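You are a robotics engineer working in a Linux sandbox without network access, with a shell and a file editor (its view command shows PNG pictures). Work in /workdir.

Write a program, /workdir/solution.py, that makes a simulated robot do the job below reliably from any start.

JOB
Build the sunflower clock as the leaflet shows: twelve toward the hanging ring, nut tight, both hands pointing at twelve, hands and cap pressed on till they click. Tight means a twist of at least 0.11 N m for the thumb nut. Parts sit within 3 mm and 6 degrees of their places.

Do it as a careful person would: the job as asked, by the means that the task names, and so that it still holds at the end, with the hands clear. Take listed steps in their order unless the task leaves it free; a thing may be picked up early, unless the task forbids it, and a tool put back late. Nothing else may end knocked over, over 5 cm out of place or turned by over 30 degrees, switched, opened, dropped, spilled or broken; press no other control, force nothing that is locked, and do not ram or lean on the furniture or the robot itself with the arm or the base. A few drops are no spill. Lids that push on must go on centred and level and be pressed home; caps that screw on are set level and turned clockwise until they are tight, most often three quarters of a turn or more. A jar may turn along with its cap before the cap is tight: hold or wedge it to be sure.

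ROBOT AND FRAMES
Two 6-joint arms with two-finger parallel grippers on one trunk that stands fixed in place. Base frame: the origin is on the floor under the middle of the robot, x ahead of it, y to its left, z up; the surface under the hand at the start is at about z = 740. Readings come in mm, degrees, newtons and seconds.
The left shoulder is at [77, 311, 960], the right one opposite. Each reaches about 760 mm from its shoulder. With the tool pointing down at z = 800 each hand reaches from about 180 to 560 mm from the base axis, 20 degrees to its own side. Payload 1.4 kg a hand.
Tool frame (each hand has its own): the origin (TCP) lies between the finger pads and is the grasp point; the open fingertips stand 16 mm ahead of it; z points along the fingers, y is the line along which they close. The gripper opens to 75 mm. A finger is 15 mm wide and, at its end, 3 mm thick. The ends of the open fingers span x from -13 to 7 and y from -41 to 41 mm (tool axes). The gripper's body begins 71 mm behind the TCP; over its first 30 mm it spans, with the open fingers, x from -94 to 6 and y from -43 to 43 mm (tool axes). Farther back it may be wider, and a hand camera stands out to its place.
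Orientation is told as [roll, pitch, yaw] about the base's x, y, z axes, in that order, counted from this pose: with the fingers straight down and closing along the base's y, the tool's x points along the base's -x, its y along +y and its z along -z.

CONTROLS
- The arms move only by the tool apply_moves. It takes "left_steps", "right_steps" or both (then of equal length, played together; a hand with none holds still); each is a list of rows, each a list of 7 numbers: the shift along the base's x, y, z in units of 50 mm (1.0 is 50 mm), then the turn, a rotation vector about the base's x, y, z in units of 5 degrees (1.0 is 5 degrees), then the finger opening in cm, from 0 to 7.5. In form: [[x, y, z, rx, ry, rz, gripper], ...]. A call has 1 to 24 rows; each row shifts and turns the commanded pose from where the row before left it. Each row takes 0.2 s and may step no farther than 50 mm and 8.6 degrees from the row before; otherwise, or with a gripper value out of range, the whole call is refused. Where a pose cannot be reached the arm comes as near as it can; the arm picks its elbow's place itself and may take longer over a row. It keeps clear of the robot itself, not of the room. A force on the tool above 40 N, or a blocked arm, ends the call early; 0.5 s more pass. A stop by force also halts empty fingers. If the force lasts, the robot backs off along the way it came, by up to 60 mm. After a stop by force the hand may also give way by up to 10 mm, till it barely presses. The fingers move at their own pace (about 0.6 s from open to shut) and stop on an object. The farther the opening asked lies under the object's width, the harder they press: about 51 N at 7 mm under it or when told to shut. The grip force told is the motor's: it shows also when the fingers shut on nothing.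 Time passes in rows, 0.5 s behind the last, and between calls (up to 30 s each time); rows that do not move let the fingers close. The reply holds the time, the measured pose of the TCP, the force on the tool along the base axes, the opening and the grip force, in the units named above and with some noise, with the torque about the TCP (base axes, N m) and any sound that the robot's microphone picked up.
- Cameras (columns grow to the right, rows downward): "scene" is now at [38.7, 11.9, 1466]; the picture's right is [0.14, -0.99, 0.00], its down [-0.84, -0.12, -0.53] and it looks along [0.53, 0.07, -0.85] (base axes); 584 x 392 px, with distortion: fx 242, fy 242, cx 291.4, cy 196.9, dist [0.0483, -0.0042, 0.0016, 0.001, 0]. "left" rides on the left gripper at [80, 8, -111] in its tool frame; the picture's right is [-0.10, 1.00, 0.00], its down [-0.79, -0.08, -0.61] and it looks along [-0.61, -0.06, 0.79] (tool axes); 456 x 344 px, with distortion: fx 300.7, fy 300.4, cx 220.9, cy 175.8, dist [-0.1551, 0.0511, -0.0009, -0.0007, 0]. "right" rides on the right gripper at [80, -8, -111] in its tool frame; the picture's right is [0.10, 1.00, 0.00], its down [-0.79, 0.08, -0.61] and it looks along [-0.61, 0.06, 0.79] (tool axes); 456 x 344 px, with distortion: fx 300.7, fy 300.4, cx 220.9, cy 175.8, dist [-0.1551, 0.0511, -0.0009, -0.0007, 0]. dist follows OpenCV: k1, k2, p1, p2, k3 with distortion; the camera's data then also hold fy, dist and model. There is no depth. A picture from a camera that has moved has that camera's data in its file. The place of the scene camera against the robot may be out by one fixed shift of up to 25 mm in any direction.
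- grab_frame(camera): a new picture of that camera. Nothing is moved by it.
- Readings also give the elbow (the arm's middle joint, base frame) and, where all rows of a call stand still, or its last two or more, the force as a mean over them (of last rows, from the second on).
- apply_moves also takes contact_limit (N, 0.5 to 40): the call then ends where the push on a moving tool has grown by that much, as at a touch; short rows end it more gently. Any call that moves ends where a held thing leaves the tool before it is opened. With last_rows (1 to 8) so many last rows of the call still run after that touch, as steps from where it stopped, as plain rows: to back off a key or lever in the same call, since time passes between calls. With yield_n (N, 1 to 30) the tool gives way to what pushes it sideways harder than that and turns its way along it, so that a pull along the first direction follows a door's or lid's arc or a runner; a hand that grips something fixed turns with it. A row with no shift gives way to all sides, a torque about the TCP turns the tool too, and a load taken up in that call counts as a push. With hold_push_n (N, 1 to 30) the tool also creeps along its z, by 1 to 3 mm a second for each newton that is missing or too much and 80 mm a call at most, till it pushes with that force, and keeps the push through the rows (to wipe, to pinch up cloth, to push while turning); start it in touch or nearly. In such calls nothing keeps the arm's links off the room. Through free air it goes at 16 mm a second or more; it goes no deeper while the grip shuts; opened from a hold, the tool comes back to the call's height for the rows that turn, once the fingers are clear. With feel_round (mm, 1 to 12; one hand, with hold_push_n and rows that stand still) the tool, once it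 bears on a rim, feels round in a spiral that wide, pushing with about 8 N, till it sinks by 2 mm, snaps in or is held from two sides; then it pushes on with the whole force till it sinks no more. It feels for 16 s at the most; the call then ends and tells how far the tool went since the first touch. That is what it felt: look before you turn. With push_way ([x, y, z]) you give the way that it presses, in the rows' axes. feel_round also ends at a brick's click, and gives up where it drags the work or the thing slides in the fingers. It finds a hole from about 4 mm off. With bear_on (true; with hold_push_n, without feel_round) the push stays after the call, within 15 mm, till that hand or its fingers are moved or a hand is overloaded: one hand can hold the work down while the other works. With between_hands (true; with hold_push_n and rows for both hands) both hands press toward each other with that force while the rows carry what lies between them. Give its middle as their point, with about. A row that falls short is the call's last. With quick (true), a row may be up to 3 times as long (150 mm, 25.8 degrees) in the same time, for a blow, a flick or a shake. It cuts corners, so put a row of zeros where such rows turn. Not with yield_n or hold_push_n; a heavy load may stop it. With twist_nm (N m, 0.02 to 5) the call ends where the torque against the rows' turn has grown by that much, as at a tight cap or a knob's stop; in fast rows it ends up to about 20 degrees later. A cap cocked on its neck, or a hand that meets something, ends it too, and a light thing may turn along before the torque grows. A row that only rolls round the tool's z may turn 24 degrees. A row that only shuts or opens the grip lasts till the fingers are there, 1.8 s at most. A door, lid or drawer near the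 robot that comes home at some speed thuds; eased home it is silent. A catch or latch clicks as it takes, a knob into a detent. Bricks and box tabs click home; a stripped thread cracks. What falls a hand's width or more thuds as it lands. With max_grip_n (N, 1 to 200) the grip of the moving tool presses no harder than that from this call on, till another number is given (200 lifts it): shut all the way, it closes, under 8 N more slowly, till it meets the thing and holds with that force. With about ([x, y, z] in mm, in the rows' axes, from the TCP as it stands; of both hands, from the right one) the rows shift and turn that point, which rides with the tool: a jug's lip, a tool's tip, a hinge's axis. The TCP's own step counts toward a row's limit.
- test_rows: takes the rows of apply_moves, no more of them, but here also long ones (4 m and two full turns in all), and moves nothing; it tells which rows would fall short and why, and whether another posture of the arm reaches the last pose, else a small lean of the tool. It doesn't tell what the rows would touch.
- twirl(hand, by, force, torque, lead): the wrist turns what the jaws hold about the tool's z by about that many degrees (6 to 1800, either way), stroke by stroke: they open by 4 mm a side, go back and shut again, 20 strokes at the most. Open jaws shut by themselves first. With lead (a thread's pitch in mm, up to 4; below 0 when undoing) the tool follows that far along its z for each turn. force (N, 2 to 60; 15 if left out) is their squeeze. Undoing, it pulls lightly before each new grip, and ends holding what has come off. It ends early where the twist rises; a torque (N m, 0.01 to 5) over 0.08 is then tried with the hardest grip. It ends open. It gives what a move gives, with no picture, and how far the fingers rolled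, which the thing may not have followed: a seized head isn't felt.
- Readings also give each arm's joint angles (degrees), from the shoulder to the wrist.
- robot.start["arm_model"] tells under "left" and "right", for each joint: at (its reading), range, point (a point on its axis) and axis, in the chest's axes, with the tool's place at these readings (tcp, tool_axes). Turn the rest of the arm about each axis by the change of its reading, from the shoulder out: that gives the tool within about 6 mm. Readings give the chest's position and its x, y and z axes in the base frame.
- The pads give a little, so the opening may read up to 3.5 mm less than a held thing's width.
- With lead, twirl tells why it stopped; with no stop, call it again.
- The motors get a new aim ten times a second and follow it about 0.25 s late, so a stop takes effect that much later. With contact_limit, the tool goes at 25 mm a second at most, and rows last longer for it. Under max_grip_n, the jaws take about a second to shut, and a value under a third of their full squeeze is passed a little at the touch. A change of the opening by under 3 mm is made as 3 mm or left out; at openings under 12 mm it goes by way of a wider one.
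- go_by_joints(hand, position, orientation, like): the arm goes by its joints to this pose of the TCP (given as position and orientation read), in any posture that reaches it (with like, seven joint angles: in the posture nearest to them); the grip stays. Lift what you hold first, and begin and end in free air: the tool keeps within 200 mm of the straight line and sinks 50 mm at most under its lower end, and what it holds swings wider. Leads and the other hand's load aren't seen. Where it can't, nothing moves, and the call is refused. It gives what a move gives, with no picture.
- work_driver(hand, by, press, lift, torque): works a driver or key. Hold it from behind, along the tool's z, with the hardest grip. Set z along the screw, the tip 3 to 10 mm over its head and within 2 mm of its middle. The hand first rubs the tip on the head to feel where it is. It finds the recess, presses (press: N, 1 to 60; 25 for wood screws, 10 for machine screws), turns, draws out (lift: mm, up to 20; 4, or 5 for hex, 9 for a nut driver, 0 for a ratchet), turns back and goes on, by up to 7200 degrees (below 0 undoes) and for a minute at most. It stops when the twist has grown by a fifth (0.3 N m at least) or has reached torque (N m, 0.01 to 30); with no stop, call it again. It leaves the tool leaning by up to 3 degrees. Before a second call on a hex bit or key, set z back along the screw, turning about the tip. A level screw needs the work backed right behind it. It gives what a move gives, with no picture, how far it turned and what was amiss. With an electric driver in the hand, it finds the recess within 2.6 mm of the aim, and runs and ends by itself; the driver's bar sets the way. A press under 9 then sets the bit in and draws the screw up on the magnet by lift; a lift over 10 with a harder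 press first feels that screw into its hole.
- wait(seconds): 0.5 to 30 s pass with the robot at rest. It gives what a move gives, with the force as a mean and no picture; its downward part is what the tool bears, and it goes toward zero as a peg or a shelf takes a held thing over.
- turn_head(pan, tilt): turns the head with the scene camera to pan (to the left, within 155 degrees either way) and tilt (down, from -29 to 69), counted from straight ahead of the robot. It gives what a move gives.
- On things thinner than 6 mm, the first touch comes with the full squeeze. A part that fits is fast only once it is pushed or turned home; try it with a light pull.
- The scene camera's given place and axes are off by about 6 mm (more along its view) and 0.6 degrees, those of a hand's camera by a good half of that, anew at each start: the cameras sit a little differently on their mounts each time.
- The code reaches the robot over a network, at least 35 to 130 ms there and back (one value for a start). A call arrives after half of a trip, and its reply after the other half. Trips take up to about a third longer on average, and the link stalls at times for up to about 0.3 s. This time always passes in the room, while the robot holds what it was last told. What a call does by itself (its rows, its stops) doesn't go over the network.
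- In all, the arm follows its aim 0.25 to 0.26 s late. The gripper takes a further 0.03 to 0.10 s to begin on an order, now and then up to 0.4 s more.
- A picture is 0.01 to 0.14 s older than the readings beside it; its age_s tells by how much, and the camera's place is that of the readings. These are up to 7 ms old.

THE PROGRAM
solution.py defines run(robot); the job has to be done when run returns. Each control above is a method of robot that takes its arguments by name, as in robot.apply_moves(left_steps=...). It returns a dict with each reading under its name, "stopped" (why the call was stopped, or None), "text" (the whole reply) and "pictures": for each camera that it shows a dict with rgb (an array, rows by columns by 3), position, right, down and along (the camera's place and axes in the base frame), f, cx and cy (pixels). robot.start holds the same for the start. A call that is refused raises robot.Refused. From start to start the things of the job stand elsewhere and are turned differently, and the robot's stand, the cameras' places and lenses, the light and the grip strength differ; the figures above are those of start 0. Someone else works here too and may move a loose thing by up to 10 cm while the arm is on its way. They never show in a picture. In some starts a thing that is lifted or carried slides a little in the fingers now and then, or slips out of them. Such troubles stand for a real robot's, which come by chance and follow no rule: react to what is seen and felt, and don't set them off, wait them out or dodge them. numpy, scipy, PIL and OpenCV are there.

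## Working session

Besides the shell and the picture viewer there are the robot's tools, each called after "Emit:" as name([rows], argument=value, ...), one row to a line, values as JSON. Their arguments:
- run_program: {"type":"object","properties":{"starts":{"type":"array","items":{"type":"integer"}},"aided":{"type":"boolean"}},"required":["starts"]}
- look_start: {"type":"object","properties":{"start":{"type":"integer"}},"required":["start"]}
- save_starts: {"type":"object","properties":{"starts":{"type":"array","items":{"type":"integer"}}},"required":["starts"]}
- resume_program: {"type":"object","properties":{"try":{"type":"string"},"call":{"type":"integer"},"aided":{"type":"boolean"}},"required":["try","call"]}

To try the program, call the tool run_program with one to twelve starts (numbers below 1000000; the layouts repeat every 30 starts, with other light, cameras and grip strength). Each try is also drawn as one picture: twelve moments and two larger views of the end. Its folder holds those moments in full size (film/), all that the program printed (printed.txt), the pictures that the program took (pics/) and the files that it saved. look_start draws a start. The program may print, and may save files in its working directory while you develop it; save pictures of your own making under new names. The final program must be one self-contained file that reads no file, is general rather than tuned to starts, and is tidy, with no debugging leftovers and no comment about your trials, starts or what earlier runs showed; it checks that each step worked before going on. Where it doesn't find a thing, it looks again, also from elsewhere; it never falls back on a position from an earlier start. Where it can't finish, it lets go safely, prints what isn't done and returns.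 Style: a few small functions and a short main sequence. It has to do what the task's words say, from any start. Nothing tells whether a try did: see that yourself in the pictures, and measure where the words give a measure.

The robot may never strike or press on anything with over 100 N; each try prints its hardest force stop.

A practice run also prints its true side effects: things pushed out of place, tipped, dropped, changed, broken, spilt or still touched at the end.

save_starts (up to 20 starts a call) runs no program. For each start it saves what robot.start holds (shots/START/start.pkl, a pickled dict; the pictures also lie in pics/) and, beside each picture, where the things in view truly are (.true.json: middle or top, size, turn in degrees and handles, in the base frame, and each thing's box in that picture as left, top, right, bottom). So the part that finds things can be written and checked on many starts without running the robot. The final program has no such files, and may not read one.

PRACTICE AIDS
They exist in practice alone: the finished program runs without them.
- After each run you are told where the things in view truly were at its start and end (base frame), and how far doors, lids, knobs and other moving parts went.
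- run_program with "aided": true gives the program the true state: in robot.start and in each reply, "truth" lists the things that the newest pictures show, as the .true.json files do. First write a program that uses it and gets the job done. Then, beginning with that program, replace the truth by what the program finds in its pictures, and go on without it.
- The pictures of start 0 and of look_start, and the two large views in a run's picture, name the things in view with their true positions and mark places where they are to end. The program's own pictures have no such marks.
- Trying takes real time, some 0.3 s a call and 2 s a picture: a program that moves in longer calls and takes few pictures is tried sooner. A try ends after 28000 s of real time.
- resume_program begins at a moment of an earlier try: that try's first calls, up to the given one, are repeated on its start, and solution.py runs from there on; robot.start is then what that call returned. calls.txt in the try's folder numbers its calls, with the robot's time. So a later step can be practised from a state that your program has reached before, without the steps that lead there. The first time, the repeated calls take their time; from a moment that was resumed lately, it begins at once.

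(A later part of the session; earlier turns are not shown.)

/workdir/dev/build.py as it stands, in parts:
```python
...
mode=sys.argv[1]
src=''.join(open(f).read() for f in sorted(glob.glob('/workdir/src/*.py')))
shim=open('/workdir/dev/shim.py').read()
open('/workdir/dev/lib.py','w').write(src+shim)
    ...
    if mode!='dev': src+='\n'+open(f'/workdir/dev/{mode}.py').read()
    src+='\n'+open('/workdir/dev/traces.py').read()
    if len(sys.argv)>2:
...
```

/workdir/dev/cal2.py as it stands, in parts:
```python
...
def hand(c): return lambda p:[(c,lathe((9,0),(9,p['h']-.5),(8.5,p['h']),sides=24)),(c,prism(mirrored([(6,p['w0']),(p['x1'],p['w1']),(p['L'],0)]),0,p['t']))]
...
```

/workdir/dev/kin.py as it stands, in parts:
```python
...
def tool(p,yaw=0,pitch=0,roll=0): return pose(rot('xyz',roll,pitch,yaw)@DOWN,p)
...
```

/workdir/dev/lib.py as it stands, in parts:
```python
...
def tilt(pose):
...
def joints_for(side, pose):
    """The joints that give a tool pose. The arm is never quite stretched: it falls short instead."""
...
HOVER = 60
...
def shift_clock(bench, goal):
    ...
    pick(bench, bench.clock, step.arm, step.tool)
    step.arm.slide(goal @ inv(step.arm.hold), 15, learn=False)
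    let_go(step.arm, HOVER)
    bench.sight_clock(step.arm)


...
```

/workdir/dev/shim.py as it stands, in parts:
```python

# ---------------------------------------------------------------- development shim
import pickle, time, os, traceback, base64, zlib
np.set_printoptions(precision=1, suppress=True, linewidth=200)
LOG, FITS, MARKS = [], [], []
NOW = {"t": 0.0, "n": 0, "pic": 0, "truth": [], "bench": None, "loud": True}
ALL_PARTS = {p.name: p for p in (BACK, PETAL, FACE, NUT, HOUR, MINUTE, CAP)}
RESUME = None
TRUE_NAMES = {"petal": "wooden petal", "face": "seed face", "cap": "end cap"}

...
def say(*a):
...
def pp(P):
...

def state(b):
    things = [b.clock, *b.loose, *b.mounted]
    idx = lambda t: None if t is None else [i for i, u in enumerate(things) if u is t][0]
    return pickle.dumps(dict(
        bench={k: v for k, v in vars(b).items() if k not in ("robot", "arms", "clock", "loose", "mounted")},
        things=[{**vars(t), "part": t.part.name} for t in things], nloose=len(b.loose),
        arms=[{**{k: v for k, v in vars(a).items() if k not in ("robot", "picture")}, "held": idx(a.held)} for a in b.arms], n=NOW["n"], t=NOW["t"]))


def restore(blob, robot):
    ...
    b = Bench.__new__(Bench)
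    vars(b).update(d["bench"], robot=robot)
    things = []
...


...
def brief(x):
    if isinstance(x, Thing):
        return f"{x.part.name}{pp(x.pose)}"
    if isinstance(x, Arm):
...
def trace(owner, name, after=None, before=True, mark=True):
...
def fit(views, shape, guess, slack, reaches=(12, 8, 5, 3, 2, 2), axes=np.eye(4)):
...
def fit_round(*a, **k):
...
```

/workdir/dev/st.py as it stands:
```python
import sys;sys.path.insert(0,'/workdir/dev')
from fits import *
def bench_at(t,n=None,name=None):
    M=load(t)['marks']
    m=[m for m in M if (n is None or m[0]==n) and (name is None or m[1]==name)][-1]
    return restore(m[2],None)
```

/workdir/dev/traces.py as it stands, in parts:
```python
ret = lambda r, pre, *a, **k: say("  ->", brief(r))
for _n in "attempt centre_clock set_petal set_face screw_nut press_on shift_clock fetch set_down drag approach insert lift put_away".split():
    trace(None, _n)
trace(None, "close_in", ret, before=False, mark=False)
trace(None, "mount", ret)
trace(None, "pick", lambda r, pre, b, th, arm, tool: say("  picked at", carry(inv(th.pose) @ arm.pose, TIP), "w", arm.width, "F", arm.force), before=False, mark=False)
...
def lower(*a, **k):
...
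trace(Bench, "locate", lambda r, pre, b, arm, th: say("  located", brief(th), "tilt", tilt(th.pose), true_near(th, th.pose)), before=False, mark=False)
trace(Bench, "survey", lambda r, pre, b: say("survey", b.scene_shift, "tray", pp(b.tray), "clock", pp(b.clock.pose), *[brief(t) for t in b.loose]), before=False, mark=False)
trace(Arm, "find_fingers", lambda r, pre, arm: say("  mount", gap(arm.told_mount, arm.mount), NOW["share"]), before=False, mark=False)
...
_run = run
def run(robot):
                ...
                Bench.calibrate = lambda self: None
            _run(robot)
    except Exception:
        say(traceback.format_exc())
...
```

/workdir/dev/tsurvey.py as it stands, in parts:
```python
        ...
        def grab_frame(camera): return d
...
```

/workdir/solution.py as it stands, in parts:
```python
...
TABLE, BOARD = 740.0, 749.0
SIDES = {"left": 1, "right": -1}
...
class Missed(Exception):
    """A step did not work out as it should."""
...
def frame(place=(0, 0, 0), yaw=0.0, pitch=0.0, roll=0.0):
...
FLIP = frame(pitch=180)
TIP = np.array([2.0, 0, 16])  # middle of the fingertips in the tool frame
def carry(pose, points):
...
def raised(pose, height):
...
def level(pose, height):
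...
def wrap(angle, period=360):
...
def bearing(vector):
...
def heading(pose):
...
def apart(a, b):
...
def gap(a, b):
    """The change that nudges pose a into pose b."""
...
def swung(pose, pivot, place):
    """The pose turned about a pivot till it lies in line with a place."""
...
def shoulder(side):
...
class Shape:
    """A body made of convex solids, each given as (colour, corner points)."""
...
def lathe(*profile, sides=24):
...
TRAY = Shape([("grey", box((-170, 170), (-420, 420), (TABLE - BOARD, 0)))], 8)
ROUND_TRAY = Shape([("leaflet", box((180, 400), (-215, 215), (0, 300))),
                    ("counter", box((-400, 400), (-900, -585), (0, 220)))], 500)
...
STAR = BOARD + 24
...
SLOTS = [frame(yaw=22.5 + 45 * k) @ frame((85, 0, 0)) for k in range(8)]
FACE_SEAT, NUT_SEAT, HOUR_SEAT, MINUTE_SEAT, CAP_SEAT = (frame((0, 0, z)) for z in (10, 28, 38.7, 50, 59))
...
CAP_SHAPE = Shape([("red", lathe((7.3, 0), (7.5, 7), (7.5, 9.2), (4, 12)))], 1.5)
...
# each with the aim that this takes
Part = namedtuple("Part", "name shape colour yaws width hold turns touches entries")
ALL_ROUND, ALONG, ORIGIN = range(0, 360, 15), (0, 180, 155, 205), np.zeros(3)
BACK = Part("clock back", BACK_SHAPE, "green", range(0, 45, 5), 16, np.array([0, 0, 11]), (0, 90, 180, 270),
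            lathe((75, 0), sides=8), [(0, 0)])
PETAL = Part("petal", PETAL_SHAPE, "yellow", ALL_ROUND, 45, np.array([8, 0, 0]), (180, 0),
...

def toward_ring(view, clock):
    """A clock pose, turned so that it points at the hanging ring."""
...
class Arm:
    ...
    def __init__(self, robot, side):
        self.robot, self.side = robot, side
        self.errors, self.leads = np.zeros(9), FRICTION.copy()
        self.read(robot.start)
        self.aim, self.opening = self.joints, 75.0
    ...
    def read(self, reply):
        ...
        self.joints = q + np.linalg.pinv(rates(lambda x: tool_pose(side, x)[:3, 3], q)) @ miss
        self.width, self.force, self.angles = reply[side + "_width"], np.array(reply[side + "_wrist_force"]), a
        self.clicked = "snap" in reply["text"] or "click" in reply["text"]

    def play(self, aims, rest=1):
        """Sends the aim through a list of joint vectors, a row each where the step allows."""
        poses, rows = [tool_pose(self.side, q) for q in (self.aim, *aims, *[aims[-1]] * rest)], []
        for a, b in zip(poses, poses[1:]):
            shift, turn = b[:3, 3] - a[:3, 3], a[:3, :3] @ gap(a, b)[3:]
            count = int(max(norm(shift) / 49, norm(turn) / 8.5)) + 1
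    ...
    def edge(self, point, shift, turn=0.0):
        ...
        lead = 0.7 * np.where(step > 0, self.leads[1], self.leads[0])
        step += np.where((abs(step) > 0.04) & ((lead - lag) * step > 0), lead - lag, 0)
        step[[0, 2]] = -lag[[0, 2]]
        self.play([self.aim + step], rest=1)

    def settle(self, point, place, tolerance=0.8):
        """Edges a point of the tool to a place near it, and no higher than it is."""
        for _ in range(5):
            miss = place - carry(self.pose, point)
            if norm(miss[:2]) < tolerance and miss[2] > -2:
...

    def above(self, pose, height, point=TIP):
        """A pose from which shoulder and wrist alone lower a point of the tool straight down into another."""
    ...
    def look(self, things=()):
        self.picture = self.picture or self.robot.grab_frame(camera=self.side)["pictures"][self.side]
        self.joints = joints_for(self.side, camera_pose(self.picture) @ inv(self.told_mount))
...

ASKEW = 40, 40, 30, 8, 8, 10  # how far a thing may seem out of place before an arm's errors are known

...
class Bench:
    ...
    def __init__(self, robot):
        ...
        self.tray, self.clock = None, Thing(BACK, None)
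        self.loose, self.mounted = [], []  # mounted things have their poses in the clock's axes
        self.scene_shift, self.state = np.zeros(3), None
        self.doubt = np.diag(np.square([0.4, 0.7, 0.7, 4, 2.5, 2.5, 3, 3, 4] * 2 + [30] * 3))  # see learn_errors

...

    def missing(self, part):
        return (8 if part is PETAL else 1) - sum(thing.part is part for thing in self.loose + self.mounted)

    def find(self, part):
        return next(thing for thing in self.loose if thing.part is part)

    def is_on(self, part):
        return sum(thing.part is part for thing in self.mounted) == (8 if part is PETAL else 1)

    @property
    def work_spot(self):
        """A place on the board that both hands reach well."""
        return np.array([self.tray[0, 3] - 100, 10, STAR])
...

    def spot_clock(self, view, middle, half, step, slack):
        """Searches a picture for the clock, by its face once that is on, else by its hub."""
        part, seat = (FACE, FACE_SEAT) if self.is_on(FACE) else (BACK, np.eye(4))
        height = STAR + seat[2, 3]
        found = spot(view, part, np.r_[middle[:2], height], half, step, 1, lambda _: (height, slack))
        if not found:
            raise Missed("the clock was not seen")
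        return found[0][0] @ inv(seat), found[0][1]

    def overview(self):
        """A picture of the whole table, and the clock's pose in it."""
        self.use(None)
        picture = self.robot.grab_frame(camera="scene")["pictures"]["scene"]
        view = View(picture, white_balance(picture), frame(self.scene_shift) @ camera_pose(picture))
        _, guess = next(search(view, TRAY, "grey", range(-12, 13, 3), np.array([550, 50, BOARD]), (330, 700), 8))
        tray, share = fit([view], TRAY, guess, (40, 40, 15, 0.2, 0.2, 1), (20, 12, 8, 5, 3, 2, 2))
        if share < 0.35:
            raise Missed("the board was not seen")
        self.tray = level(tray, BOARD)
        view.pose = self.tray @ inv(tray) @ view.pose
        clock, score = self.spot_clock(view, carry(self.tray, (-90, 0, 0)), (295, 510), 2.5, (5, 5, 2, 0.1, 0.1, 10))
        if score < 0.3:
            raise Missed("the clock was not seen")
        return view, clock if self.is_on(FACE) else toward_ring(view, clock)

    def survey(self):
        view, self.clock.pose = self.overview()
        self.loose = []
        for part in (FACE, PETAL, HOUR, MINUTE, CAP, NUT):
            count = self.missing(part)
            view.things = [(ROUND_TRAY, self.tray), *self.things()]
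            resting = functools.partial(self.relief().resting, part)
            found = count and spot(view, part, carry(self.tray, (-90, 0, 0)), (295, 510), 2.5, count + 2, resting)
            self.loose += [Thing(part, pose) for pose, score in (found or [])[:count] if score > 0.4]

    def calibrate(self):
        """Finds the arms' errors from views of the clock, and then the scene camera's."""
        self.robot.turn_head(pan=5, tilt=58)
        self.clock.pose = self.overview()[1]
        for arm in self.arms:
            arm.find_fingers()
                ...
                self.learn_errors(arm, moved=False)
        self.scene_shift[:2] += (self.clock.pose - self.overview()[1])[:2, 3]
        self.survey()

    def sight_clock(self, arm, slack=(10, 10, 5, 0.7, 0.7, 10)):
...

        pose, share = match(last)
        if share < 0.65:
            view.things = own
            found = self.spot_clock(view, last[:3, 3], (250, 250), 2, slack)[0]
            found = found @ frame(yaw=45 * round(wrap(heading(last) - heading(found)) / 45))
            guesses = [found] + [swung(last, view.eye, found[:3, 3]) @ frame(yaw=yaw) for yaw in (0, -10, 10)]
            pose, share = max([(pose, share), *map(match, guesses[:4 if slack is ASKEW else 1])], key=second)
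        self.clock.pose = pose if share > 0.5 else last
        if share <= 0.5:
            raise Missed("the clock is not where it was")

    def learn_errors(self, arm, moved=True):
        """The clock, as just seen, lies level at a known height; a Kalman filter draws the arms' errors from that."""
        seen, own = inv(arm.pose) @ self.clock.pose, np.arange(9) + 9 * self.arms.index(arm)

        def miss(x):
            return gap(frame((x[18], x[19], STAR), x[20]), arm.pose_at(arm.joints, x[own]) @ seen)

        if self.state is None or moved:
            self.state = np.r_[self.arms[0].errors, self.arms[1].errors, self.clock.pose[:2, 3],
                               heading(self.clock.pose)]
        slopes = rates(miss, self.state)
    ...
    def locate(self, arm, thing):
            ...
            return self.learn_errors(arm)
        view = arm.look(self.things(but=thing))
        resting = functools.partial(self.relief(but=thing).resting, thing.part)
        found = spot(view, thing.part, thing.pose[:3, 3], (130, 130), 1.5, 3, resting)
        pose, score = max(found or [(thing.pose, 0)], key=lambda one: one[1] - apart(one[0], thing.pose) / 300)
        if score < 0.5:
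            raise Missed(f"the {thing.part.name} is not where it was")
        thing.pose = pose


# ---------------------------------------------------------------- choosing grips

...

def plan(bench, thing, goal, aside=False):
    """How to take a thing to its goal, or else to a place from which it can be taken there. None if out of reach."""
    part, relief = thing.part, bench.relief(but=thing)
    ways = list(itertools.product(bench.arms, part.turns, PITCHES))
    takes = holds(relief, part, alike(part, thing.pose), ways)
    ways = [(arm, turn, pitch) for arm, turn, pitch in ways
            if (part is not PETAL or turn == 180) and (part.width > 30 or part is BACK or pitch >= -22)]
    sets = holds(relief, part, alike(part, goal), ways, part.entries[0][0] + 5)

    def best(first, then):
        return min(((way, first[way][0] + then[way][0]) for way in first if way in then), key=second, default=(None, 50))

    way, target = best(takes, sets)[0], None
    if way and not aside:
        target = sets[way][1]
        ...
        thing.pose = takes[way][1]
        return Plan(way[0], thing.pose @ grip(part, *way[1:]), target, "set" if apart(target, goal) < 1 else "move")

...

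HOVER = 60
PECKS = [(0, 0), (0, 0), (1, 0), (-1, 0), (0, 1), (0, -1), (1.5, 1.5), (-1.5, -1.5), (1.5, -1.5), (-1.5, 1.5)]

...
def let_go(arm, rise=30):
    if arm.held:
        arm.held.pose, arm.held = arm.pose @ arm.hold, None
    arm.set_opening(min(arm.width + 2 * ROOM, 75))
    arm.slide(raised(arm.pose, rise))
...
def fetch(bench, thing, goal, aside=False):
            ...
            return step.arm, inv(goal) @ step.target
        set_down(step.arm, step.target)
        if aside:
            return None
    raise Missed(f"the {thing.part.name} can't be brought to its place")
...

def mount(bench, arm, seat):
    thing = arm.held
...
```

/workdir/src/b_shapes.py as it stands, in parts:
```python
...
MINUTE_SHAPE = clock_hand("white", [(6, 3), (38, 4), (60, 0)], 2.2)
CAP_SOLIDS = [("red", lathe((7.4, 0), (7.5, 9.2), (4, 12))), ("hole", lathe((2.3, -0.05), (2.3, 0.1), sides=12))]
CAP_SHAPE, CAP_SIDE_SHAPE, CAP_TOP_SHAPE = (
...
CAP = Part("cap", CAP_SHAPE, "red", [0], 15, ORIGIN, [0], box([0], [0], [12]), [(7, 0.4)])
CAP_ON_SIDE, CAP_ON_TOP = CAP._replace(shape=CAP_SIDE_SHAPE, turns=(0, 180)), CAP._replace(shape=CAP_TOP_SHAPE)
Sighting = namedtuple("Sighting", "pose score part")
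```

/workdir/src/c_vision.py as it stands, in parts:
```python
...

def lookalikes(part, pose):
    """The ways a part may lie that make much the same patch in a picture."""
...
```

View /tmp/a.png

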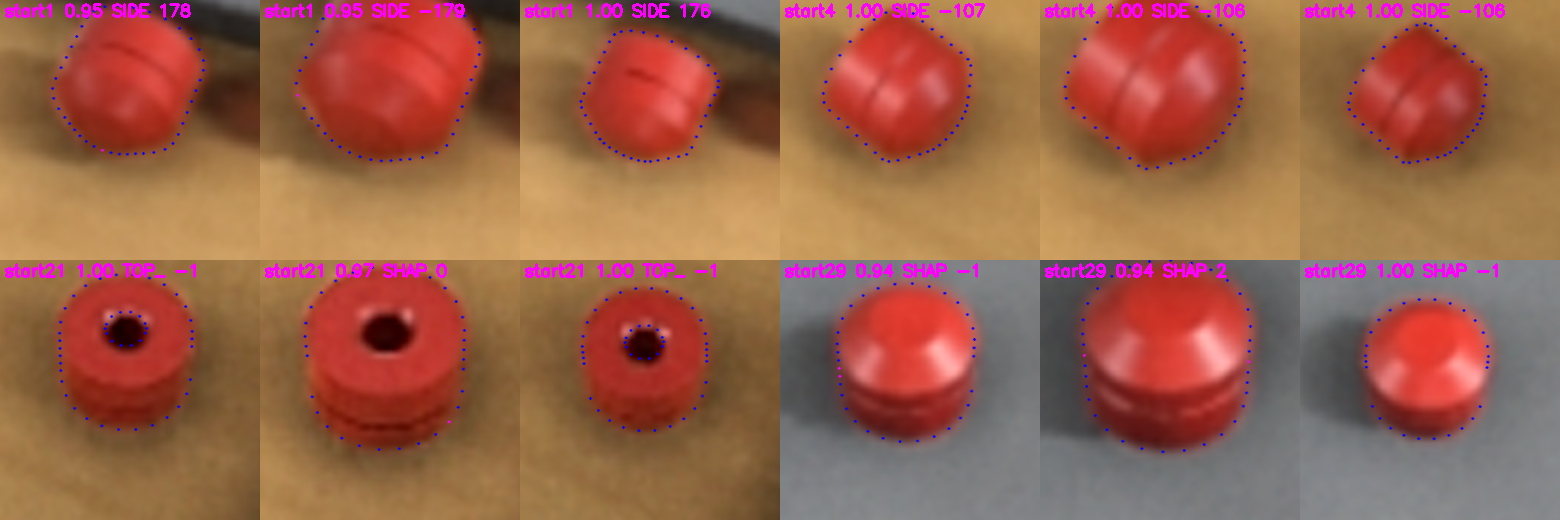

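```bash
cd /workdir && cat > dev/ed.py <<'EOF'
def sub(path, old, new):
    path='/workdir/src/'+{'a':'a_geometry','b':'b_shapes','c':'c_vision','d':'d_arm','e':'e_bench','f':'f_steps'}[path]+'.py'
    s=open(path).read()
    assert s.count(old)==1, (path, old, s.count(old))
    open(path,'w').write(s.replace(old,new))
def cut(path, start, end, new):
    """replace from the start marker up to (not including) the end marker; end None = to the end"""
    path='/workdir/src/'+{'a':'a_geometry','b':'b_shapes','c':'c_vision','d':'d_arm','e':'e_bench','f':'f_steps'}[path]+'.py'
    s=open(path).read()
    assert s.count(start)==1, (path, start, s.count(start))
    i=s.index(start); j=len(s) if end is None else s.index(end,i+1)
    open(path,'w').write(s[:i]+new+s[j:])
EOF
cd dev; python - <<'EOF'
from ed import *
cut('b','CAP_SOLIDS =','\n# yaws','''CAP_SHAPE = Shape([("red", lathe((7.4, 0), (7.5, 9.2), (4, 12)))], 1.5)
LYING_CAP_SHAPE = Shape([("red", carry(frame((-6, 0, 7.5), pitch=90), CAP_SHAPE.points))], 1.5)
''')
sub('b','"name shape colour yaws width hold turns touches entries")','"name shape colour yaws width hold turns touches entries upright", defaults=[True])')
cut('b','CAP_ON_SIDE, CAP_ON_TOP =',None,'''CAP_ON_SIDE = CAP._replace(shape=LYING_CAP_SHAPE, turns=(0, 180), upright=False)
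CAP_ON_TOP = CAP._replace(upright=False)
''')
cut('c','def lookalikes','def toward_ring','''Sighting = namedtuple("Sighting", "pose score part")


def closer_look(view, part, pose, slack, reaches):
    """Fits a part to a patch of its colour, in each way that it may lie there."""
    guesses = [(part, pose)] + [(part, pose @ frame((10, 0, 0), 180))] * (part is PETAL)
    if part is CAP:
        guesses += [(CAP_ON_SIDE, pose @ frame(yaw=yaw)) for yaw in range(0, 360, 30)]
    pose, share, part = max(((*fit([view], kind.shape, guess, slack, reaches), kind) for kind, guess in guesses),
                            key=lambda one: one[1] + 0.05 * one[2].upright)
    if part is CAP:
        middle, rim = view.sample(view.project(carry(pose, [lathe((1, 12)), lathe((5, 12))])))[..., 0].mean(1)
        part = CAP_ON_TOP if middle < 0.55 * rim else CAP
    if part is FACE:
        pose, match = toward_twelve(view, pose)
        share *= ramp(match, 0.2, 0.5)
    return Sighting(pose, share, part)


def spot(view, part, middle, half, step, count, resting):
    """The likeliest few sightings of a part; resting(pose) tells the height and slack it has there."""
    found = []
    reaches = np.geomspace(2 + 6 * view.focal[0] / norm(middle - view.eye), 2, 5)
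    for score, pose in itertools.islice(search(view, part.shape, part.colour, part.yaws, middle, half, step), count):
        height, slack = resting(pose)
        ray = pose[:3, 3] - view.eye
        seen = closer_look(view, part, frame(ray * (height - pose[2, 3]) / ray[2]) @ pose, slack, reaches)
        found.append(seen._replace(score=min(2 * score, 1) * seen.score))
    return sorted(found, key=second, reverse=True)


''')

# ---- arm
sub('d','''        self.errors, self.leads = np.zeros(9), FRICTION.copy()
''','''        self.errors, self.leads, self.clicked = np.zeros(9), FRICTION.copy(), False
''')
sub('d','''        self.width, self.force, self.angles = reply[side + "_width"], np.array(reply[side + "_wrist_force"]), a
        self.clicked = "snap" in reply["text"] or "click" in reply["text"]
''','''        self.width, self.force, self.angles = reply[side + "_width"], np.array(reply[side + "_wrist_force"]), a
        self.twist = reply[side + "_ft_torque"][2]
        self.listen(reply)

    def listen(self, reply):
        self.clicked |= "snap" in reply["text"] or "click" in reply["text"]
        return reply
''')
sub('d','''self.picture or self.robot.grab_frame(camera=self.side)["pictures"][self.side]''','''self.picture or self.listen(self.robot.grab_frame(camera=self.side))["pictures"][self.side]''')
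sub('d','''        step += np.where((abs(step) > 0.04) & ((lead - lag) * step > 0), lead - lag, 0)
        step[[0, 2]] = -lag[[0, 2]]
        self.play([self.aim + step], rest=1)
''','''        lag = np.where((abs(step) > 0.04) & ((lead - lag) * step > 0), lead, lag)
        lag[3:] = np.clip(lag, *(1.3 * self.leads))[3:]
        lag[[0, 2]] = 0
        self.play([self.joints + lag + step], rest=1)
''')
sub('d','''    def above(self''','''    def press(self, force):
        """Bears down by the arm's own control, which can press harder."""
        self.picture = None
        rows = [[0] * 6 + [self.opening / 10]] * 12
        self.read(self.robot.apply_moves(**{self.side + "_steps": rows}, hold_push_n=force, push_way=[0, 0, -1]))
        self.aim = self.joints
        self.renew_aim()

    def above(self''')

# ---- bench
sub('e','''        self.loose, self.mounted = [], []  # mounted things have their poses in the clock's axes
''','''        self.loose, self.mounted = [], []  # mounted things have their poses in the clock's axes
        self.gone = []  # things that were not where they seemed to be
''')
cut('e','    def missing(self','    def is_on','''    def missing(self, part):
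        return (8 if part is PETAL else 1) - sum(thing.part.name == part.name for thing in self.loose + self.mounted)

    def find(self, part):
        """The loose things of a kind."""
        for _ in range(2):
            if found := [thing for thing in self.loose if thing.part.name == part.name]:
                return found
            self.gather()
        raise Missed(f"the {part.name} was not found")

''')
cut('e','    def spot_clock','    def calibrate','''    def spot_clock(self, view, middle, half, step, slack):
        """Searches a picture for the clock, by its face once that is on, else by its hub."""
        part, seat = (FACE, FACE_SEAT) if self.is_on(FACE) else (BACK, np.eye(4))
        height = STAR + seat[2, 3]
        found = spot(view, part, np.r_[middle[:2], height], half, step, 1, lambda _: (height, slack))
        if not found:
            raise Missed("the clock was not seen")
        return found[0].pose @ inv(seat), found[0].score

    def overview(self):
        """A picture of the whole table, and the middle and half the size of what is to be searched in it."""
        self.use(None)
        picture = self.robot.grab_frame(camera="scene")["pictures"]["scene"]
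        view = View(picture, white_balance(picture), frame(self.scene_shift) @ camera_pose(picture))
        _, guess = next(search(view, TRAY, "grey", range(-12, 13, 3), np.array([550, 50, BOARD]), (330, 700), 8))
        tray, share = fit([view], TRAY, guess, (40, 40, 15, 0.2, 0.2, 1), (20, 12, 8, 5, 3, 2, 2))
        if share < 0.35:
            raise Missed("the board was not seen")
        self.tray = level(tray, BOARD)
        view.pose = self.tray @ inv(tray) @ view.pose
        return view, carry(self.tray, (-90, 0, 0)), (295, 510), 2.5

    def clock_from_above(self):
        view, *field = self.overview()
        clock, score = self.spot_clock(view, *field, (5, 5, 2, 0.1, 0.1, 10))
        if score < 0.3:
            raise Missed("the clock was not seen")
        return clock if self.is_on(FACE) else toward_ring(view, clock)

    def survey(self, view, *field):
        """Searches a picture for the parts whose places aren't known."""
        own = view.things
        for part in filter(self.missing, LOOSE):
            view.things = [*own, (ROUND_TRAY, self.tray), *self.things()]
            gone = [thing.pose for thing in self.gone if thing.part.name == part.name]
            found = spot(view, part, *field, self.missing(part) + 2, functools.partial(self.relief().resting, part))
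            self.loose += [Thing(seen.part, seen.pose) for seen in found
                           if seen.score > 0.4 and all(apart(seen.pose, pose) > 25 for pose in gone)][:self.missing(part)]

    def gather(self):
        """Looks for missing parts with the head, and then with the hands from all round."""
        self.survey(*self.overview())
        for arm, swing in itertools.product(self.arms, (-40, -5, 25)):
            if any(map(self.missing, LOOSE)):
                base = frame(shoulder(arm.side), swing * SIDES[arm.side])
                self.use(arm)
                arm.travel(base @ frame((300, 0, 0), pitch=0) @ FLIP)
                self.survey(arm.look(), carry(base, (400, 0, BOARD - base[2, 3])), (260, 260), 1.5)
        self.gone = []

''')
sub('e','''        self.clock.pose = self.overview()[1]
        for arm''','''        self.clock.pose = self.clock_from_above()
        for arm''')
sub('e','''        self.scene_shift[:2] += (self.clock.pose - self.overview()[1])[:2, 3]
        self.survey()
''','''        self.scene_shift[:2] += (self.clock.pose - self.clock_from_above())[:2, 3]
        self.clock.pose = self.clock_from_above()
        self.gather()
''')
cut('e','        pose, share = match(last)','    def learn_errors','''        pose, share = match(last)
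        if share < 0.65:
            view.things = own
            found = self.spot_clock(view, last[:3, 3], (250, 250), 2, slack)[0]
            if not self.is_on(FACE):
                found = found @ frame(yaw=45 * round(wrap(heading(last) - heading(found)) / 45))
            guesses = [found] + [swung(last, view.eye, found[:3, 3]) @ frame(yaw=yaw) for yaw in (0, -10, 10)]
            pose, share = max([(pose, share), *map(match, guesses[:4 if slack is ASKEW else 1])], key=second)
        self.clock.pose = pose if share > 0.5 else last
        if share <= 0.5:
            raise Missed("the clock is not where it was")

    def read_dial(self, arm):
        """The heading of the twelve. The star looks the same every 45 degrees, so the numerals settle the clock's."""
        face, match = toward_twelve(arm.look(self.things()[1:]), self.clock.pose @ FACE_SEAT)
        if match < 0.3:
            raise Missed("the numerals were not seen")
        self.clock.pose = self.clock.pose @ frame(yaw=45 * round(wrap(heading(face) - heading(self.clock.pose)) / 45))
        return wrap(heading(face) - heading(self.clock.pose))

''')
cut('e','        view = arm.look(self.things(but=thing))\n        resting','\n\n# ------','''        view = arm.look(self.things(but=thing))
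        resting = functools.partial(self.relief(but=thing).resting, thing.part)
        found = spot(view, thing.part if thing.part.upright else CAP, thing.pose[:3, 3], (130, 130), 1.5, 3, resting)
        seen = max(found, key=lambda seen: seen.score - apart(seen.pose, thing.pose) / 300, default=None)
        if seen is None or seen.score < 0.5:
            self.loose.remove(thing)
            self.gone.append(thing)
            raise Missed(f"the {thing.part.name} is not where it was")
        thing.pose, thing.part = seen.pose, seen.part
''')
sub('e','''ASKEW = 40, 40, 30, 8, 8, 10  #''','''LOOSE = FACE, PETAL, HOUR, MINUTE, CAP, NUT
ASKEW = 40, 40, 30, 8, 8, 10  #''')
cut('e','def plan(bench','    def best(first','''def plan(bench, thing, goal, aside=False):
    """How to take a thing to its goal, or else to a place from which it can be taken there. None if out of reach."""
    part, relief = thing.part, bench.relief(but=thing)
    ways = list(itertools.product(bench.arms, part.turns, PITCHES if part.upright else (-34, -22, 45)))
    takes = holds(relief, part, alike(part, thing.pose), ways)
    if part.upright:
        ways = [(arm, turn, pitch) for arm, turn, pitch in ways
                if (part is not PETAL or turn == 180) and (part.width > 30 or part is BACK or pitch >= -22)]
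        sets = holds(relief, part, alike(part, goal), ways, part.entries[0][0] + 5)
    else:
        place = spare_places(bench, relief, thing)[0] + (0, 0, 8)
        sets = holds(relief, part, [frame(place, yaw, -75) @ frame((0, 0, -7)) for yaw in ALL_ROUND], ways)

''')
sub('e','''        return Plan(way[0], thing.pose @ grip(part, *way[1:]), target, "set" if apart(target, goal) < 1 else "move")''',
'''        kind = "set" if apart(target, goal) < 1 else "move"
        return Plan(way[0], thing.pose @ grip(part, *way[1:]), target, kind)''')

# ---- steps
sub('f','''    if arm.held:
        arm.held.pose, arm.held = arm.pose @ arm.hold, None
''','''    if arm.held:
        arm.held.pose, arm.held = arm.pose @ arm.hold, None
''')
sub('f','''        set_down(step.arm, step.target)
        if aside:''','''        set_down(step.arm, step.target)
        thing.pose = level(thing.pose, thing.pose[2, 3])
        if aside:''')
sub('f','    for _ in range(5):\n        step = close_in','    for _ in range(7):\n        step = close_in')
cut('f','def mount(bench',None,'''def misfit(bench, arm, thing, seat):
    """How far a part on the clock is from its seat, in mm and in degrees."""
    goal = bench.clock.pose @ seat
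    pose, share = fit_round(arm.look(bench.things(but=thing)), thing.part.shape, goal, (5, 5, 2, 3, 3, 5))
    if share < 0.4:
        raise Missed(f"the {thing.part.name} is not seen on the clock")
    if thing.part is FACE:
        pose = toward_twelve(arm.look(bench.things(but=thing)), pose)[0]
    return pose, norm(gap(goal, pose)[:3]), norm(gap(goal, pose)[3:])


def mount(bench, arm, seat, check=True):
    """Lets go of the held part, and makes sure that it sits on its seat."""
    thing = arm.held
    let_go(arm, 45)
    bench.sight_clock(arm)
    if check:
        thing.pose, shift, turn = misfit(bench, arm, thing, seat)
        if shift > 2.7 or turn > 4.5:
            raise Missed(f"the {thing.part.name} does not sit right")
    bench.loose.remove(thing)
    thing.pose = seat
    bench.mounted.append(thing)


def stroke(bench, arm, start, end, height):
    """Turns the hand round the clock's axis; a turn of 0 faces away from the shoulder."""
    middle = carry(bench.clock.pose, (0, 0, height))
    turns = np.linspace(start, end, int(abs(end - start) / 8.1) + 2)[1:] + bearing(middle - shoulder(arm.side))
    arm.follow([arm.joints_at(frame(middle, turn) @ grip(NUT, 0, -10)) for turn in turns], learn=False)


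def free_hand(bench, arm):
    """Puts back what a hand holds, and forgets the place of what it has lost."""
    thing = arm.held
    if thing in bench.loose and arm.width > thing.part.width - 5:
        arm.slide(raised(arm.pose, max(CRUISE - arm.pose[2, 3], 5)), 10)
        set_down(arm, thing.pose)
    elif thing in bench.loose:
        bench.loose.remove(thing)
    let_go(arm, np.clip(CRUISE - arm.pose[2, 3], 5, 45))


def attempt(bench, step, *details):
    """Tries a step till it works, and clears up after each miss."""
    for tries in range(TRIES):
        try:
            if tries:
                for arm in bench.arms:
                    free_hand(bench, arm)
                if bench.clock.pose is not None and any(map(bench.missing, LOOSE)):
                    bench.gather()
            return step(bench, *details)
        except Missed as trouble:
            print(f"Missed: {trouble}.")
    raise Missed(f"gave up after {TRIES} tries")


# ---------------------------------------------------------------- the steps

def free_slot(bench, petal, clock):
    """The free slot that suits the hand nearest to a petal, and how far it is turned from facing that hand."""
    side = bench.nearest_arm(petal).side
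    facing = bearing(shoulder(side) - clock[:3, 3])
    slots = [(slot, wrap(heading(clock @ slot) - facing)) for slot in SLOTS
             if all(thing.pose is not slot for thing in bench.mounted)]
    return min(slots, key=lambda one: SIDES[side] * one[1] if abs(one[1]) < 85 else 100 + abs(one[1]))


def centre_clock(bench):
    """Brings the clock back to where both hands reach it."""
    goal = frame(bench.work_spot, heading(bench.clock.pose))
    way = np.linspace(bench.clock.pose[:2, 3], goal[:2, 3], 6)
    for thing in bench.loose:
        distances = norm(carry(thing.pose, thing.part.shape.points)[:, None, :2] - way, axis=2).min(0)
        if distances[-1] < 150 or distances.min() < 100:
            place = goal @ free_slot(bench, thing, goal)[0] if thing.part is PETAL else raised(goal, 10)
            fetch(bench, thing, place, aside=True)
    if apart(bench.clock.pose, goal) > 20:
        shift_clock(bench, goal)


def set_petal(bench):
    def rank(thing):
        distance = apart(thing.pose, bench.clock.pose)
        return distance > 150, bench.nearest_arm(thing).side == "left", distance

    petal = min(bench.find(PETAL), key=rank)
    slot, turn = free_slot(bench, petal, bench.clock.pose)
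    if abs(turn) > 85:
        shift_clock(bench, frame(bench.work_spot, heading(bench.clock.pose) - np.clip(turn, -110, 110)))
        slot, turn = free_slot(bench, petal, bench.clock.pose)
    arm, _ = fetch(bench, petal, bench.clock.pose @ slot)
    approach(bench, arm, slot)
    insert(bench, arm, slot, PETAL.entries, np.array([-37.0, 0, 0]))
    rest_on(bench, arm, slot)
    mount(bench, arm, slot)


def set_face(bench):
    arm, _ = fetch(bench, bench.find(FACE)[0], bench.clock.pose @ FACE_SEAT)
    approach(bench, arm, FACE_SEAT, 130 * SIDES[arm.side])
    for height in (62, 45, 25):  # the face hides the clock till it is well down
        arm.settle(arm.hold[:3, 3], carry(bench.clock.pose @ FACE_SEAT, (0, 0, height)), 1.5)
    insert(bench, arm, FACE_SEAT, FACE.entries[1:])
    rest_on(bench, arm, FACE_SEAT)
    mount(bench, arm, FACE_SEAT)


def set_nut(bench):
    arm, turn = fetch(bench, bench.find(NUT)[0], bench.clock.pose @ NUT_SEAT)
    seat = NUT_SEAT @ turn
    approach(bench, arm, seat)
    insert(bench, arm, seat, NUT.entries[:1])
    lower(bench, arm, seat, ORIGIN, *NUT.entries[1])
    mount(bench, arm, NUT_SEAT, check=False)


def tighten_nut(bench):
    """Turns the nut clockwise, stroke by stroke, till the twist is well over what it takes to run it down."""
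    arm, height, twists = bench.nearest_arm(bench.clock), NUT_SEAT[2, 3] + 2, []
    middle = carry(bench.clock.pose, (0, 0, height))
    start = frame(middle, bearing(middle - shoulder(arm.side)) - 90) @ grip(NUT, 0, -10)
    bench.use(arm)
    arm.opening = 44
    arm.travel(raised(start, 50))
    bench.locate(arm, bench.clock)
    arm.slide(raised(start, 8), 10)
    for _ in range(22):
        stroke(bench, arm, -90, 100, height + 2)
        bench.sight_clock(arm)
        arm.set_opening(22)
        for turn in range(100, -90, -38):
            stroke(bench, arm, turn, turn - 38, height)
            twists.append((arm.twist - 0.175 * (arm.aim - arm.joints)[5]) / 2)
            bench.sight_clock(arm)
            if len(twists) > 5 and min(twists[-2:]) > np.median(twists) + 0.12:
                return let_go(arm, 45)
        arm.set_opening(44)
    raise Missed("the nut did not get tight")


def press_on(bench, part):
    """Sets a hand or the cap on the pin, and presses it till it clicks."""
    seat = {HOUR.name: HOUR_SEAT, MINUTE.name: MINUTE_SEAT, CAP.name: CAP_SEAT}[part.name]
    arm, turn = fetch(bench, bench.find(part)[0], bench.clock.pose @ seat)
    seat = seat @ turn
    approach(bench, arm, seat)
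    bench.read_dial(arm)
    arm.clicked = False
    insert(bench, arm, seat, part.entries[:1])
    for entry in part.entries[1:]:
        lower(bench, arm, seat, ORIGIN, *entry)
    for force in (4, 8, 12, 16, 20, 24):
        if not arm.clicked:
            arm.push(force)
    if not arm.clicked:
        arm.press(30)
    arm.push(0)
    if not arm.clicked:
        raise Missed(f"the {part.name} did not click")
    mount(bench, arm, seat, check=False)


def run(robot):
    bench = Bench(robot)
    try:
        attempt(bench, Bench.calibrate)
        attempt(bench, centre_clock)
        for part, step in ((PETAL, set_petal), (FACE, set_face), (NUT, set_nut)):
            while not bench.is_on(part):
                attempt(bench, step)
        if not bench.is_on(HOUR):
            attempt(bench, tighten_nut)
        for part in (HOUR, MINUTE, CAP):
            if not bench.is_on(part):
                attempt(bench, press_on, part)
    except Missed as trouble:
        print(f"Not done: {trouble}.")
    for arm in bench.arms:
        with contextlib.suppress(Missed):
            free_hand(bench, arm)
            arm.park()
''')
sub('f','HOVER = 60\n','HOVER, TRIES = 60, 5\n')
EOF
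python - <<'EOF'
s=open('/workdir/dev/traces.py').read()
s=s.replace('"attempt centre_clock set_petal set_face screw_nut press_on shift_clock fetch set_down drag approach insert lift put_away"','"centre_clock set_petal set_face set_nut tighten_nut press_on shift_clock fetch set_down drag approach insert lift free_hand"')
s=s.replace('trace(None, "mount", ret)','''trace(None, "mount")
trace(None, "misfit", lambda r, pre, b, arm, th, seat: say("  misfit", th.part.name, gap(b.clock.pose @ seat, r[0]), r[1], r[2], "share", NOW["share"], true_gap(th, b, seat)), before=False, mark=False)
trace(None, "stroke", lambda r, pre, b, arm, a, e, h: say("   stroke", e, "Tz", arm.twist, "lag", arm.aim - arm.joints, "w", arm.width, "F", arm.force, "grip", NOW["reply"].get(arm.side + "_finger_force"), "tip", carry(inv(b.clock.pose) @ arm.pose, TIP), "head", heading(b.clock.pose), [(t["centre"], t["yaw"], t["tilt"]) for t in NOW["truth"] if t["name"] == "thumb nut"]), before=False, mark=False)
trace(Arm, "push", lambda r, pre, arm, f, *a: say("   push", f, arm.clicked, "z", arm.held and (arm.pose @ arm.hold)[2, 3] - STAR, "lag", arm.aim - arm.joints, "F", arm.force), before=False, mark=False)
trace(Arm, "press", lambda r, pre, arm, f, *a: say("   press", f, arm.clicked, "z", arm.held and (arm.pose @ arm.hold)[2, 3] - STAR, "F", arm.force), before=False, mark=False)
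trace(Bench, "read_dial", lambda r, pre, b, arm: say("  dial", r, "clock", pp(b.clock.pose)), before=False, mark=False)
trace(Bench, "gather")
_tighten = tighten_nut
def tighten_nut(b):
    NOW["quiet"] = 1
    try:
        return _tighten(b)
    finally:
        NOW["quiet"] = 0''')
s=s.replace('''trace(Bench, "survey", lambda r, pre, b: say("survey", b.scene_shift, "tray", pp(b.tray), "clock", pp(b.clock.pose), *[brief(t) for t in b.loose]), before=False, mark=False)''','''trace(Bench, "survey", lambda r, pre, b, *a: say("survey missing", [p.name for p in LOOSE if b.missing(p)], "tray", pp(b.tray), "clock", pp(b.clock.pose), *[brief(t) for t in b.loose]), before=False, mark=False)''')
s=s.replace('''            _run(robot)
''','''            _run(robot)
''')
open('/workdir/dev/traces.py','w').write(s)
s=open('/workdir/dev/shim.py').read()
s=s.replace('''ALL_PARTS = {p.name: p for p in (BACK, PETAL, FACE, NUT, HOUR, MINUTE, CAP)}''','''ALL_PARTS = {p.name: p for p in (BACK, PETAL, FACE, NUT, HOUR, MINUTE, CAP)}
ALL_PARTS.update(side=CAP_ON_SIDE, top=CAP_ON_TOP)
part_key = lambda p: next(k for k, v in ALL_PARTS.items() if v is p)''')
s=s.replace('''"part": t.part.name} for t in things]''','''"part": part_key(t.part)} for t in things]''')
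s=s.replace('''("robot", "arms", "clock", "loose", "mounted")''','''("robot", "arms", "clock", "loose", "mounted", "gone")''')
s=s.replace('''vars(b).update(d["bench"], robot=robot)''','''vars(b).update(d["bench"], robot=robot, gone=[])''')
s=s.replace('''idx = lambda t: None if t is None else [i for i, u in enumerate(things) if u is t][0]''','''idx = lambda t: ([i for i, u in enumerate(things) if u is t] + [None])[0]''')
s=s.replace('''return f"{x.part.name}{pp(x.pose)}"''','''return f"{part_key(x.part)}{pp(x.pose)}"''')
s=s.replace('''def state(b):''','''def true_gap(thing, b, seat):
    """true offset of the part's middle from where the seat would put it, in the seat's axes"""
    c = [t for t in NOW["truth"] if t["name"] == "clock back"]
    t = [t for t in NOW["truth"] if t["name"] == TRUE_NAMES.get(thing.part.name, thing.part.name)]
    if not c or not t:
        return ""
    goal = frame((*c[0]["centre"][:2], STAR), c[0]["yaw"] + 90) @ frame((-12, 0, 0)) @ seat
    t = min(t, key=lambda t: norm(np.array(t["centre"]) - goal[:3, 3]))
    mid = (thing.part.shape.points.max(0) + thing.part.shape.points.min(0)) / 2
    return f"TRUE {carry(inv(goal), t['centre']) - mid} yaw {wrap(t['yaw'] + (0 if thing.part is PETAL else 90) - heading(goal)):.0f} tilt {t['tilt']}"


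def state(b):''')
open('/workdir/dev/shim.py','w').write(s)
EOF
python build.py dev; python -m pyflakes ../solution.py 2>/dev/null | head; sed -n 1,40p mock.py | head -5; grep -n "twist" ../src/*.py | head
```

```text
import sys;sys.path.insert(0,'/workdir/dev')
from ts import *
PARTS={'wooden petal':PETAL,'seed face':FACE,'thumb nut':NUT,'end cap':CAP,'hour hand':HOUR,'minute hand':MINUTE}
def bench_of(s):
    class R: start=pickle.load(open(f'/workdir/shots/{s}/start.pkl','rb'))
../src/d_arm.py:54:        self.twist = reply[side + "_ft_torque"][2]
../src/f_steps.py:267:    """Turns the nut clockwise, stroke by stroke, till the twist is well over what it takes to run it down."""
../src/f_steps.py:268:    arm, height, twists = bench.nearest_arm(bench.clock), NUT_SEAT[2, 3] + 2, []
../src/f_steps.py:282:            twists.append((arm.twist - 0.175 * (arm.aim - arm.joints)[5]) / 2)
../src/f_steps.py:284:            if len(twists) > 5 and min(twists[-2:]) > np.median(twists) + 0.12:
```

```bash
cd /workdir/dev; cat > /tmp/f.py <<'EOF'
import sys;sys.path.insert(0,'/workdir/dev')
from st import *
for t in ('031_start1','031_start4','031_start21'):
    b=bench_at(t)
    cap=b.find(CAP)[0]
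    for yaw in (0,60,120,180,240,300):
        cap.part=CAP_ON_TOP if '21' in t else CAP_ON_SIDE; cap.pose=frame(cap.pose[:3,3],yaw)
        t0=time.time();p=plan(b,cap,b.clock.pose@CAP_SEAT)
        print(t,yaw,p and brief(p),p and round(tilt(p.target)),p and round(tilt(p.target@inv(cap.pose)@p.tool@FLIP)),round(time.time()-t0,1))
# stroke reach
b=bench_at('031_start1')
for x,y in ((440,10),(460,10),(480,10),(460,30),(480,-10)):
  for side in SIDES:
    m=np.array([x,y,803.]);qs=[joints_for(side,frame(m,bearing(m-shoulder(side))+a)@grip(NUT,0,-10)) for a in range(-90,101,10)]
    print(x,y,side,round(min(map(joint_margin,qs)),1),np.min(qs,0),np.max(qs,0))
EOF
python /tmp/f.py
```

```text
031_start1 0 move L tool[366.6 438.8 757.    0. ] lean 22 to[430.  466.5 749.  120. ] 0 22 0.2
031_start1 60 None None None 0.1
031_start1 120 None None None 0.1
031_start1 180 move L tool[363.5 438.8 756.6  -0. ] lean 34 to[433.4 460.6 755.2 -60. ] 75 41 0.1
031_start1 240 None None None 0.1
031_start1 300 None None None 0.1
031_start4 0 move L tool[436.7 562.9 757.    0. ] lean 22 to[445.  484.5 749.  120. ] 0 22 0.2
031_start4 60 move L tool[438.8 559.3 757.   60. ] lean 22 to[445.  484.5 749.  120. ] 0 22 0.2
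031_start4 120 move L tool[437.2 569.2 756.7 -60. ] lean 34 to[448.4 478.6 755.2 -60. ] 75 41 0.1
031_start4 180 move L tool[433.6 562.9 756.7  -0. ] lean 34 to[448.4 478.6 755.2 -60. ] 75 41 0.1
031_start4 240 move L tool[437.2 556.6 756.7  60. ] lean 34 to[448.4 478.6 755.2 -60. ] 75 41 0.1
031_start4 300 move L tool[444.5 556.6 756.7 120. ] lean 34 to[448.4 478.6 755.2 -60. ] 75 41 0.1
031_start21 0 move L tool[439.  548.5 757.8  30. ] lean 22 to[445.  473.1 749.   30. ] 0 22 0.2
031_start21 60 move L tool[439.  548.5 757.8  30. ] lean 22 to[445.  473.1 749.   30. ] 0 22 0.2
031_start21 120 move L tool[439.  548.5 757.8  30. ] lean 22 to[445.  473.1 749.   30. ] 0 22 0.2
031_start21 180 move L tool[439.  548.5 757.8  30. ] lean 22 to[445.  473.1 749.   30. ] 0 22 0.2
031_start21 240 move L tool[439.  548.5 757.8  30. ] lean 22 to[445.  473.1 749.   30. ] 0 22 0.2
031_start21 300 move L tool[439.  548.5 757.8  30. ] lean 22 to[445.  473.1 749.   30. ] 0 22 0.2
440 10 left 13.5 [-39.   53.1  62.4  54.1 -10.  -88.3] [-35.7  53.5  62.8  65.5  10.   98.5]
440 10 right 12.4 [ 37.6  56.8  55.4  57.4 -10.  -88.4] [40.8 57.2 55.9 68.8 10.  98.6]
460 10 left 10.1 [-37.5  58.   53.1  58.5 -10.  -88.4] [-34.4  58.4  53.6  69.8  10.   98.6]
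460 10 right 1.4 [ 36.2  62.5  44.4  62.6 -10.  -88.4] [39.3 63.  45.1 73.9 10.  98.6]
480 10 left -1.3 [-36.2  64.2  41.7  63.9 -10.  -88.4] [-33.1  64.4  41.7  75.6  10.   98.6]
480 10 right -1.3 [ 34.9  64.2  41.7  63.9 -10.  -88.5] [37.9 64.4 41.7 75.6 10.  98.6]
460 30 left 13.5 [-35.6  54.4  59.9  55.3 -10.  -88.4] [-32.4  54.8  60.4  66.7  10.   98.5]
460 30 right -1.3 [ 38.   64.2  41.7  63.9 -10.  -88.5] [41.  64.4 41.7 75.6 10.  98.6]
480 -10 left -1.3 [-37.9  64.2  41.7  63.9 -10.  -88.5] [-34.9  64.4  41.7  75.6  10.   98.6]
480 -10 right -1.3 [ 33.1  64.2  41.7  63.9 -10.  -88.4] [36.2 64.4 41.7 75.6 10.  98.6]
```

```bash
cd /workdir/dev; python - <<'EOF'
from ed import *
sub('b','CAP_ON_TOP = CAP._replace(upright=False)','CAP_ON_TOP = CAP._replace(turns=ALL_ROUND, upright=False)')
sub('f','''    step.arm.slide(goal @ inv(step.arm.hold), 15, learn=False)
    let_go(step.arm, HOVER)
''','''    end = goal @ inv(step.arm.hold)
    step.arm.slide(end, 15, learn=False)
    step.arm.slide(frame((end - step.arm.pose)[:3, 3] * (1, 1, 0)) @ end, 15, learn=False)  # against its friction
    step.arm.push(0)
    let_go(step.arm, HOVER)
''')
EOF
python build.py dev; python /tmp/f.py | sed -n 13,18p
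```

```text
031_start21 0 move L tool[440.5 546.9 757.8  60. ] lean 22 to[445.  473.1 749.  -90. ] 0 22 0.7
031_start21 60 move L tool[438.6 551.6 757.8 -15. ] lean 22 to[445.  473.1 749.  150. ] 0 22 0.7
031_start21 120 move L tool[438.9 556.8 757.4 -60. ] lean 34 to[448.4 467.2 755.2 -60. ] 75 41 0.2
031_start21 180 move L tool[435.3 550.5 757.4  -0. ] lean 34 to[448.4 467.2 755.2 -60. ] 75 41 0.2
031_start21 240 move L tool[438.9 544.2 757.4  60. ] lean 34 to[448.4 467.2 755.2 -60. ] 75 41 0.3
031_start21 300 move L tool[446.2 544.2 757.4 120. ] lean 34 to[448.4 467.2 755.2 -60. ] 75 41 0.2
```

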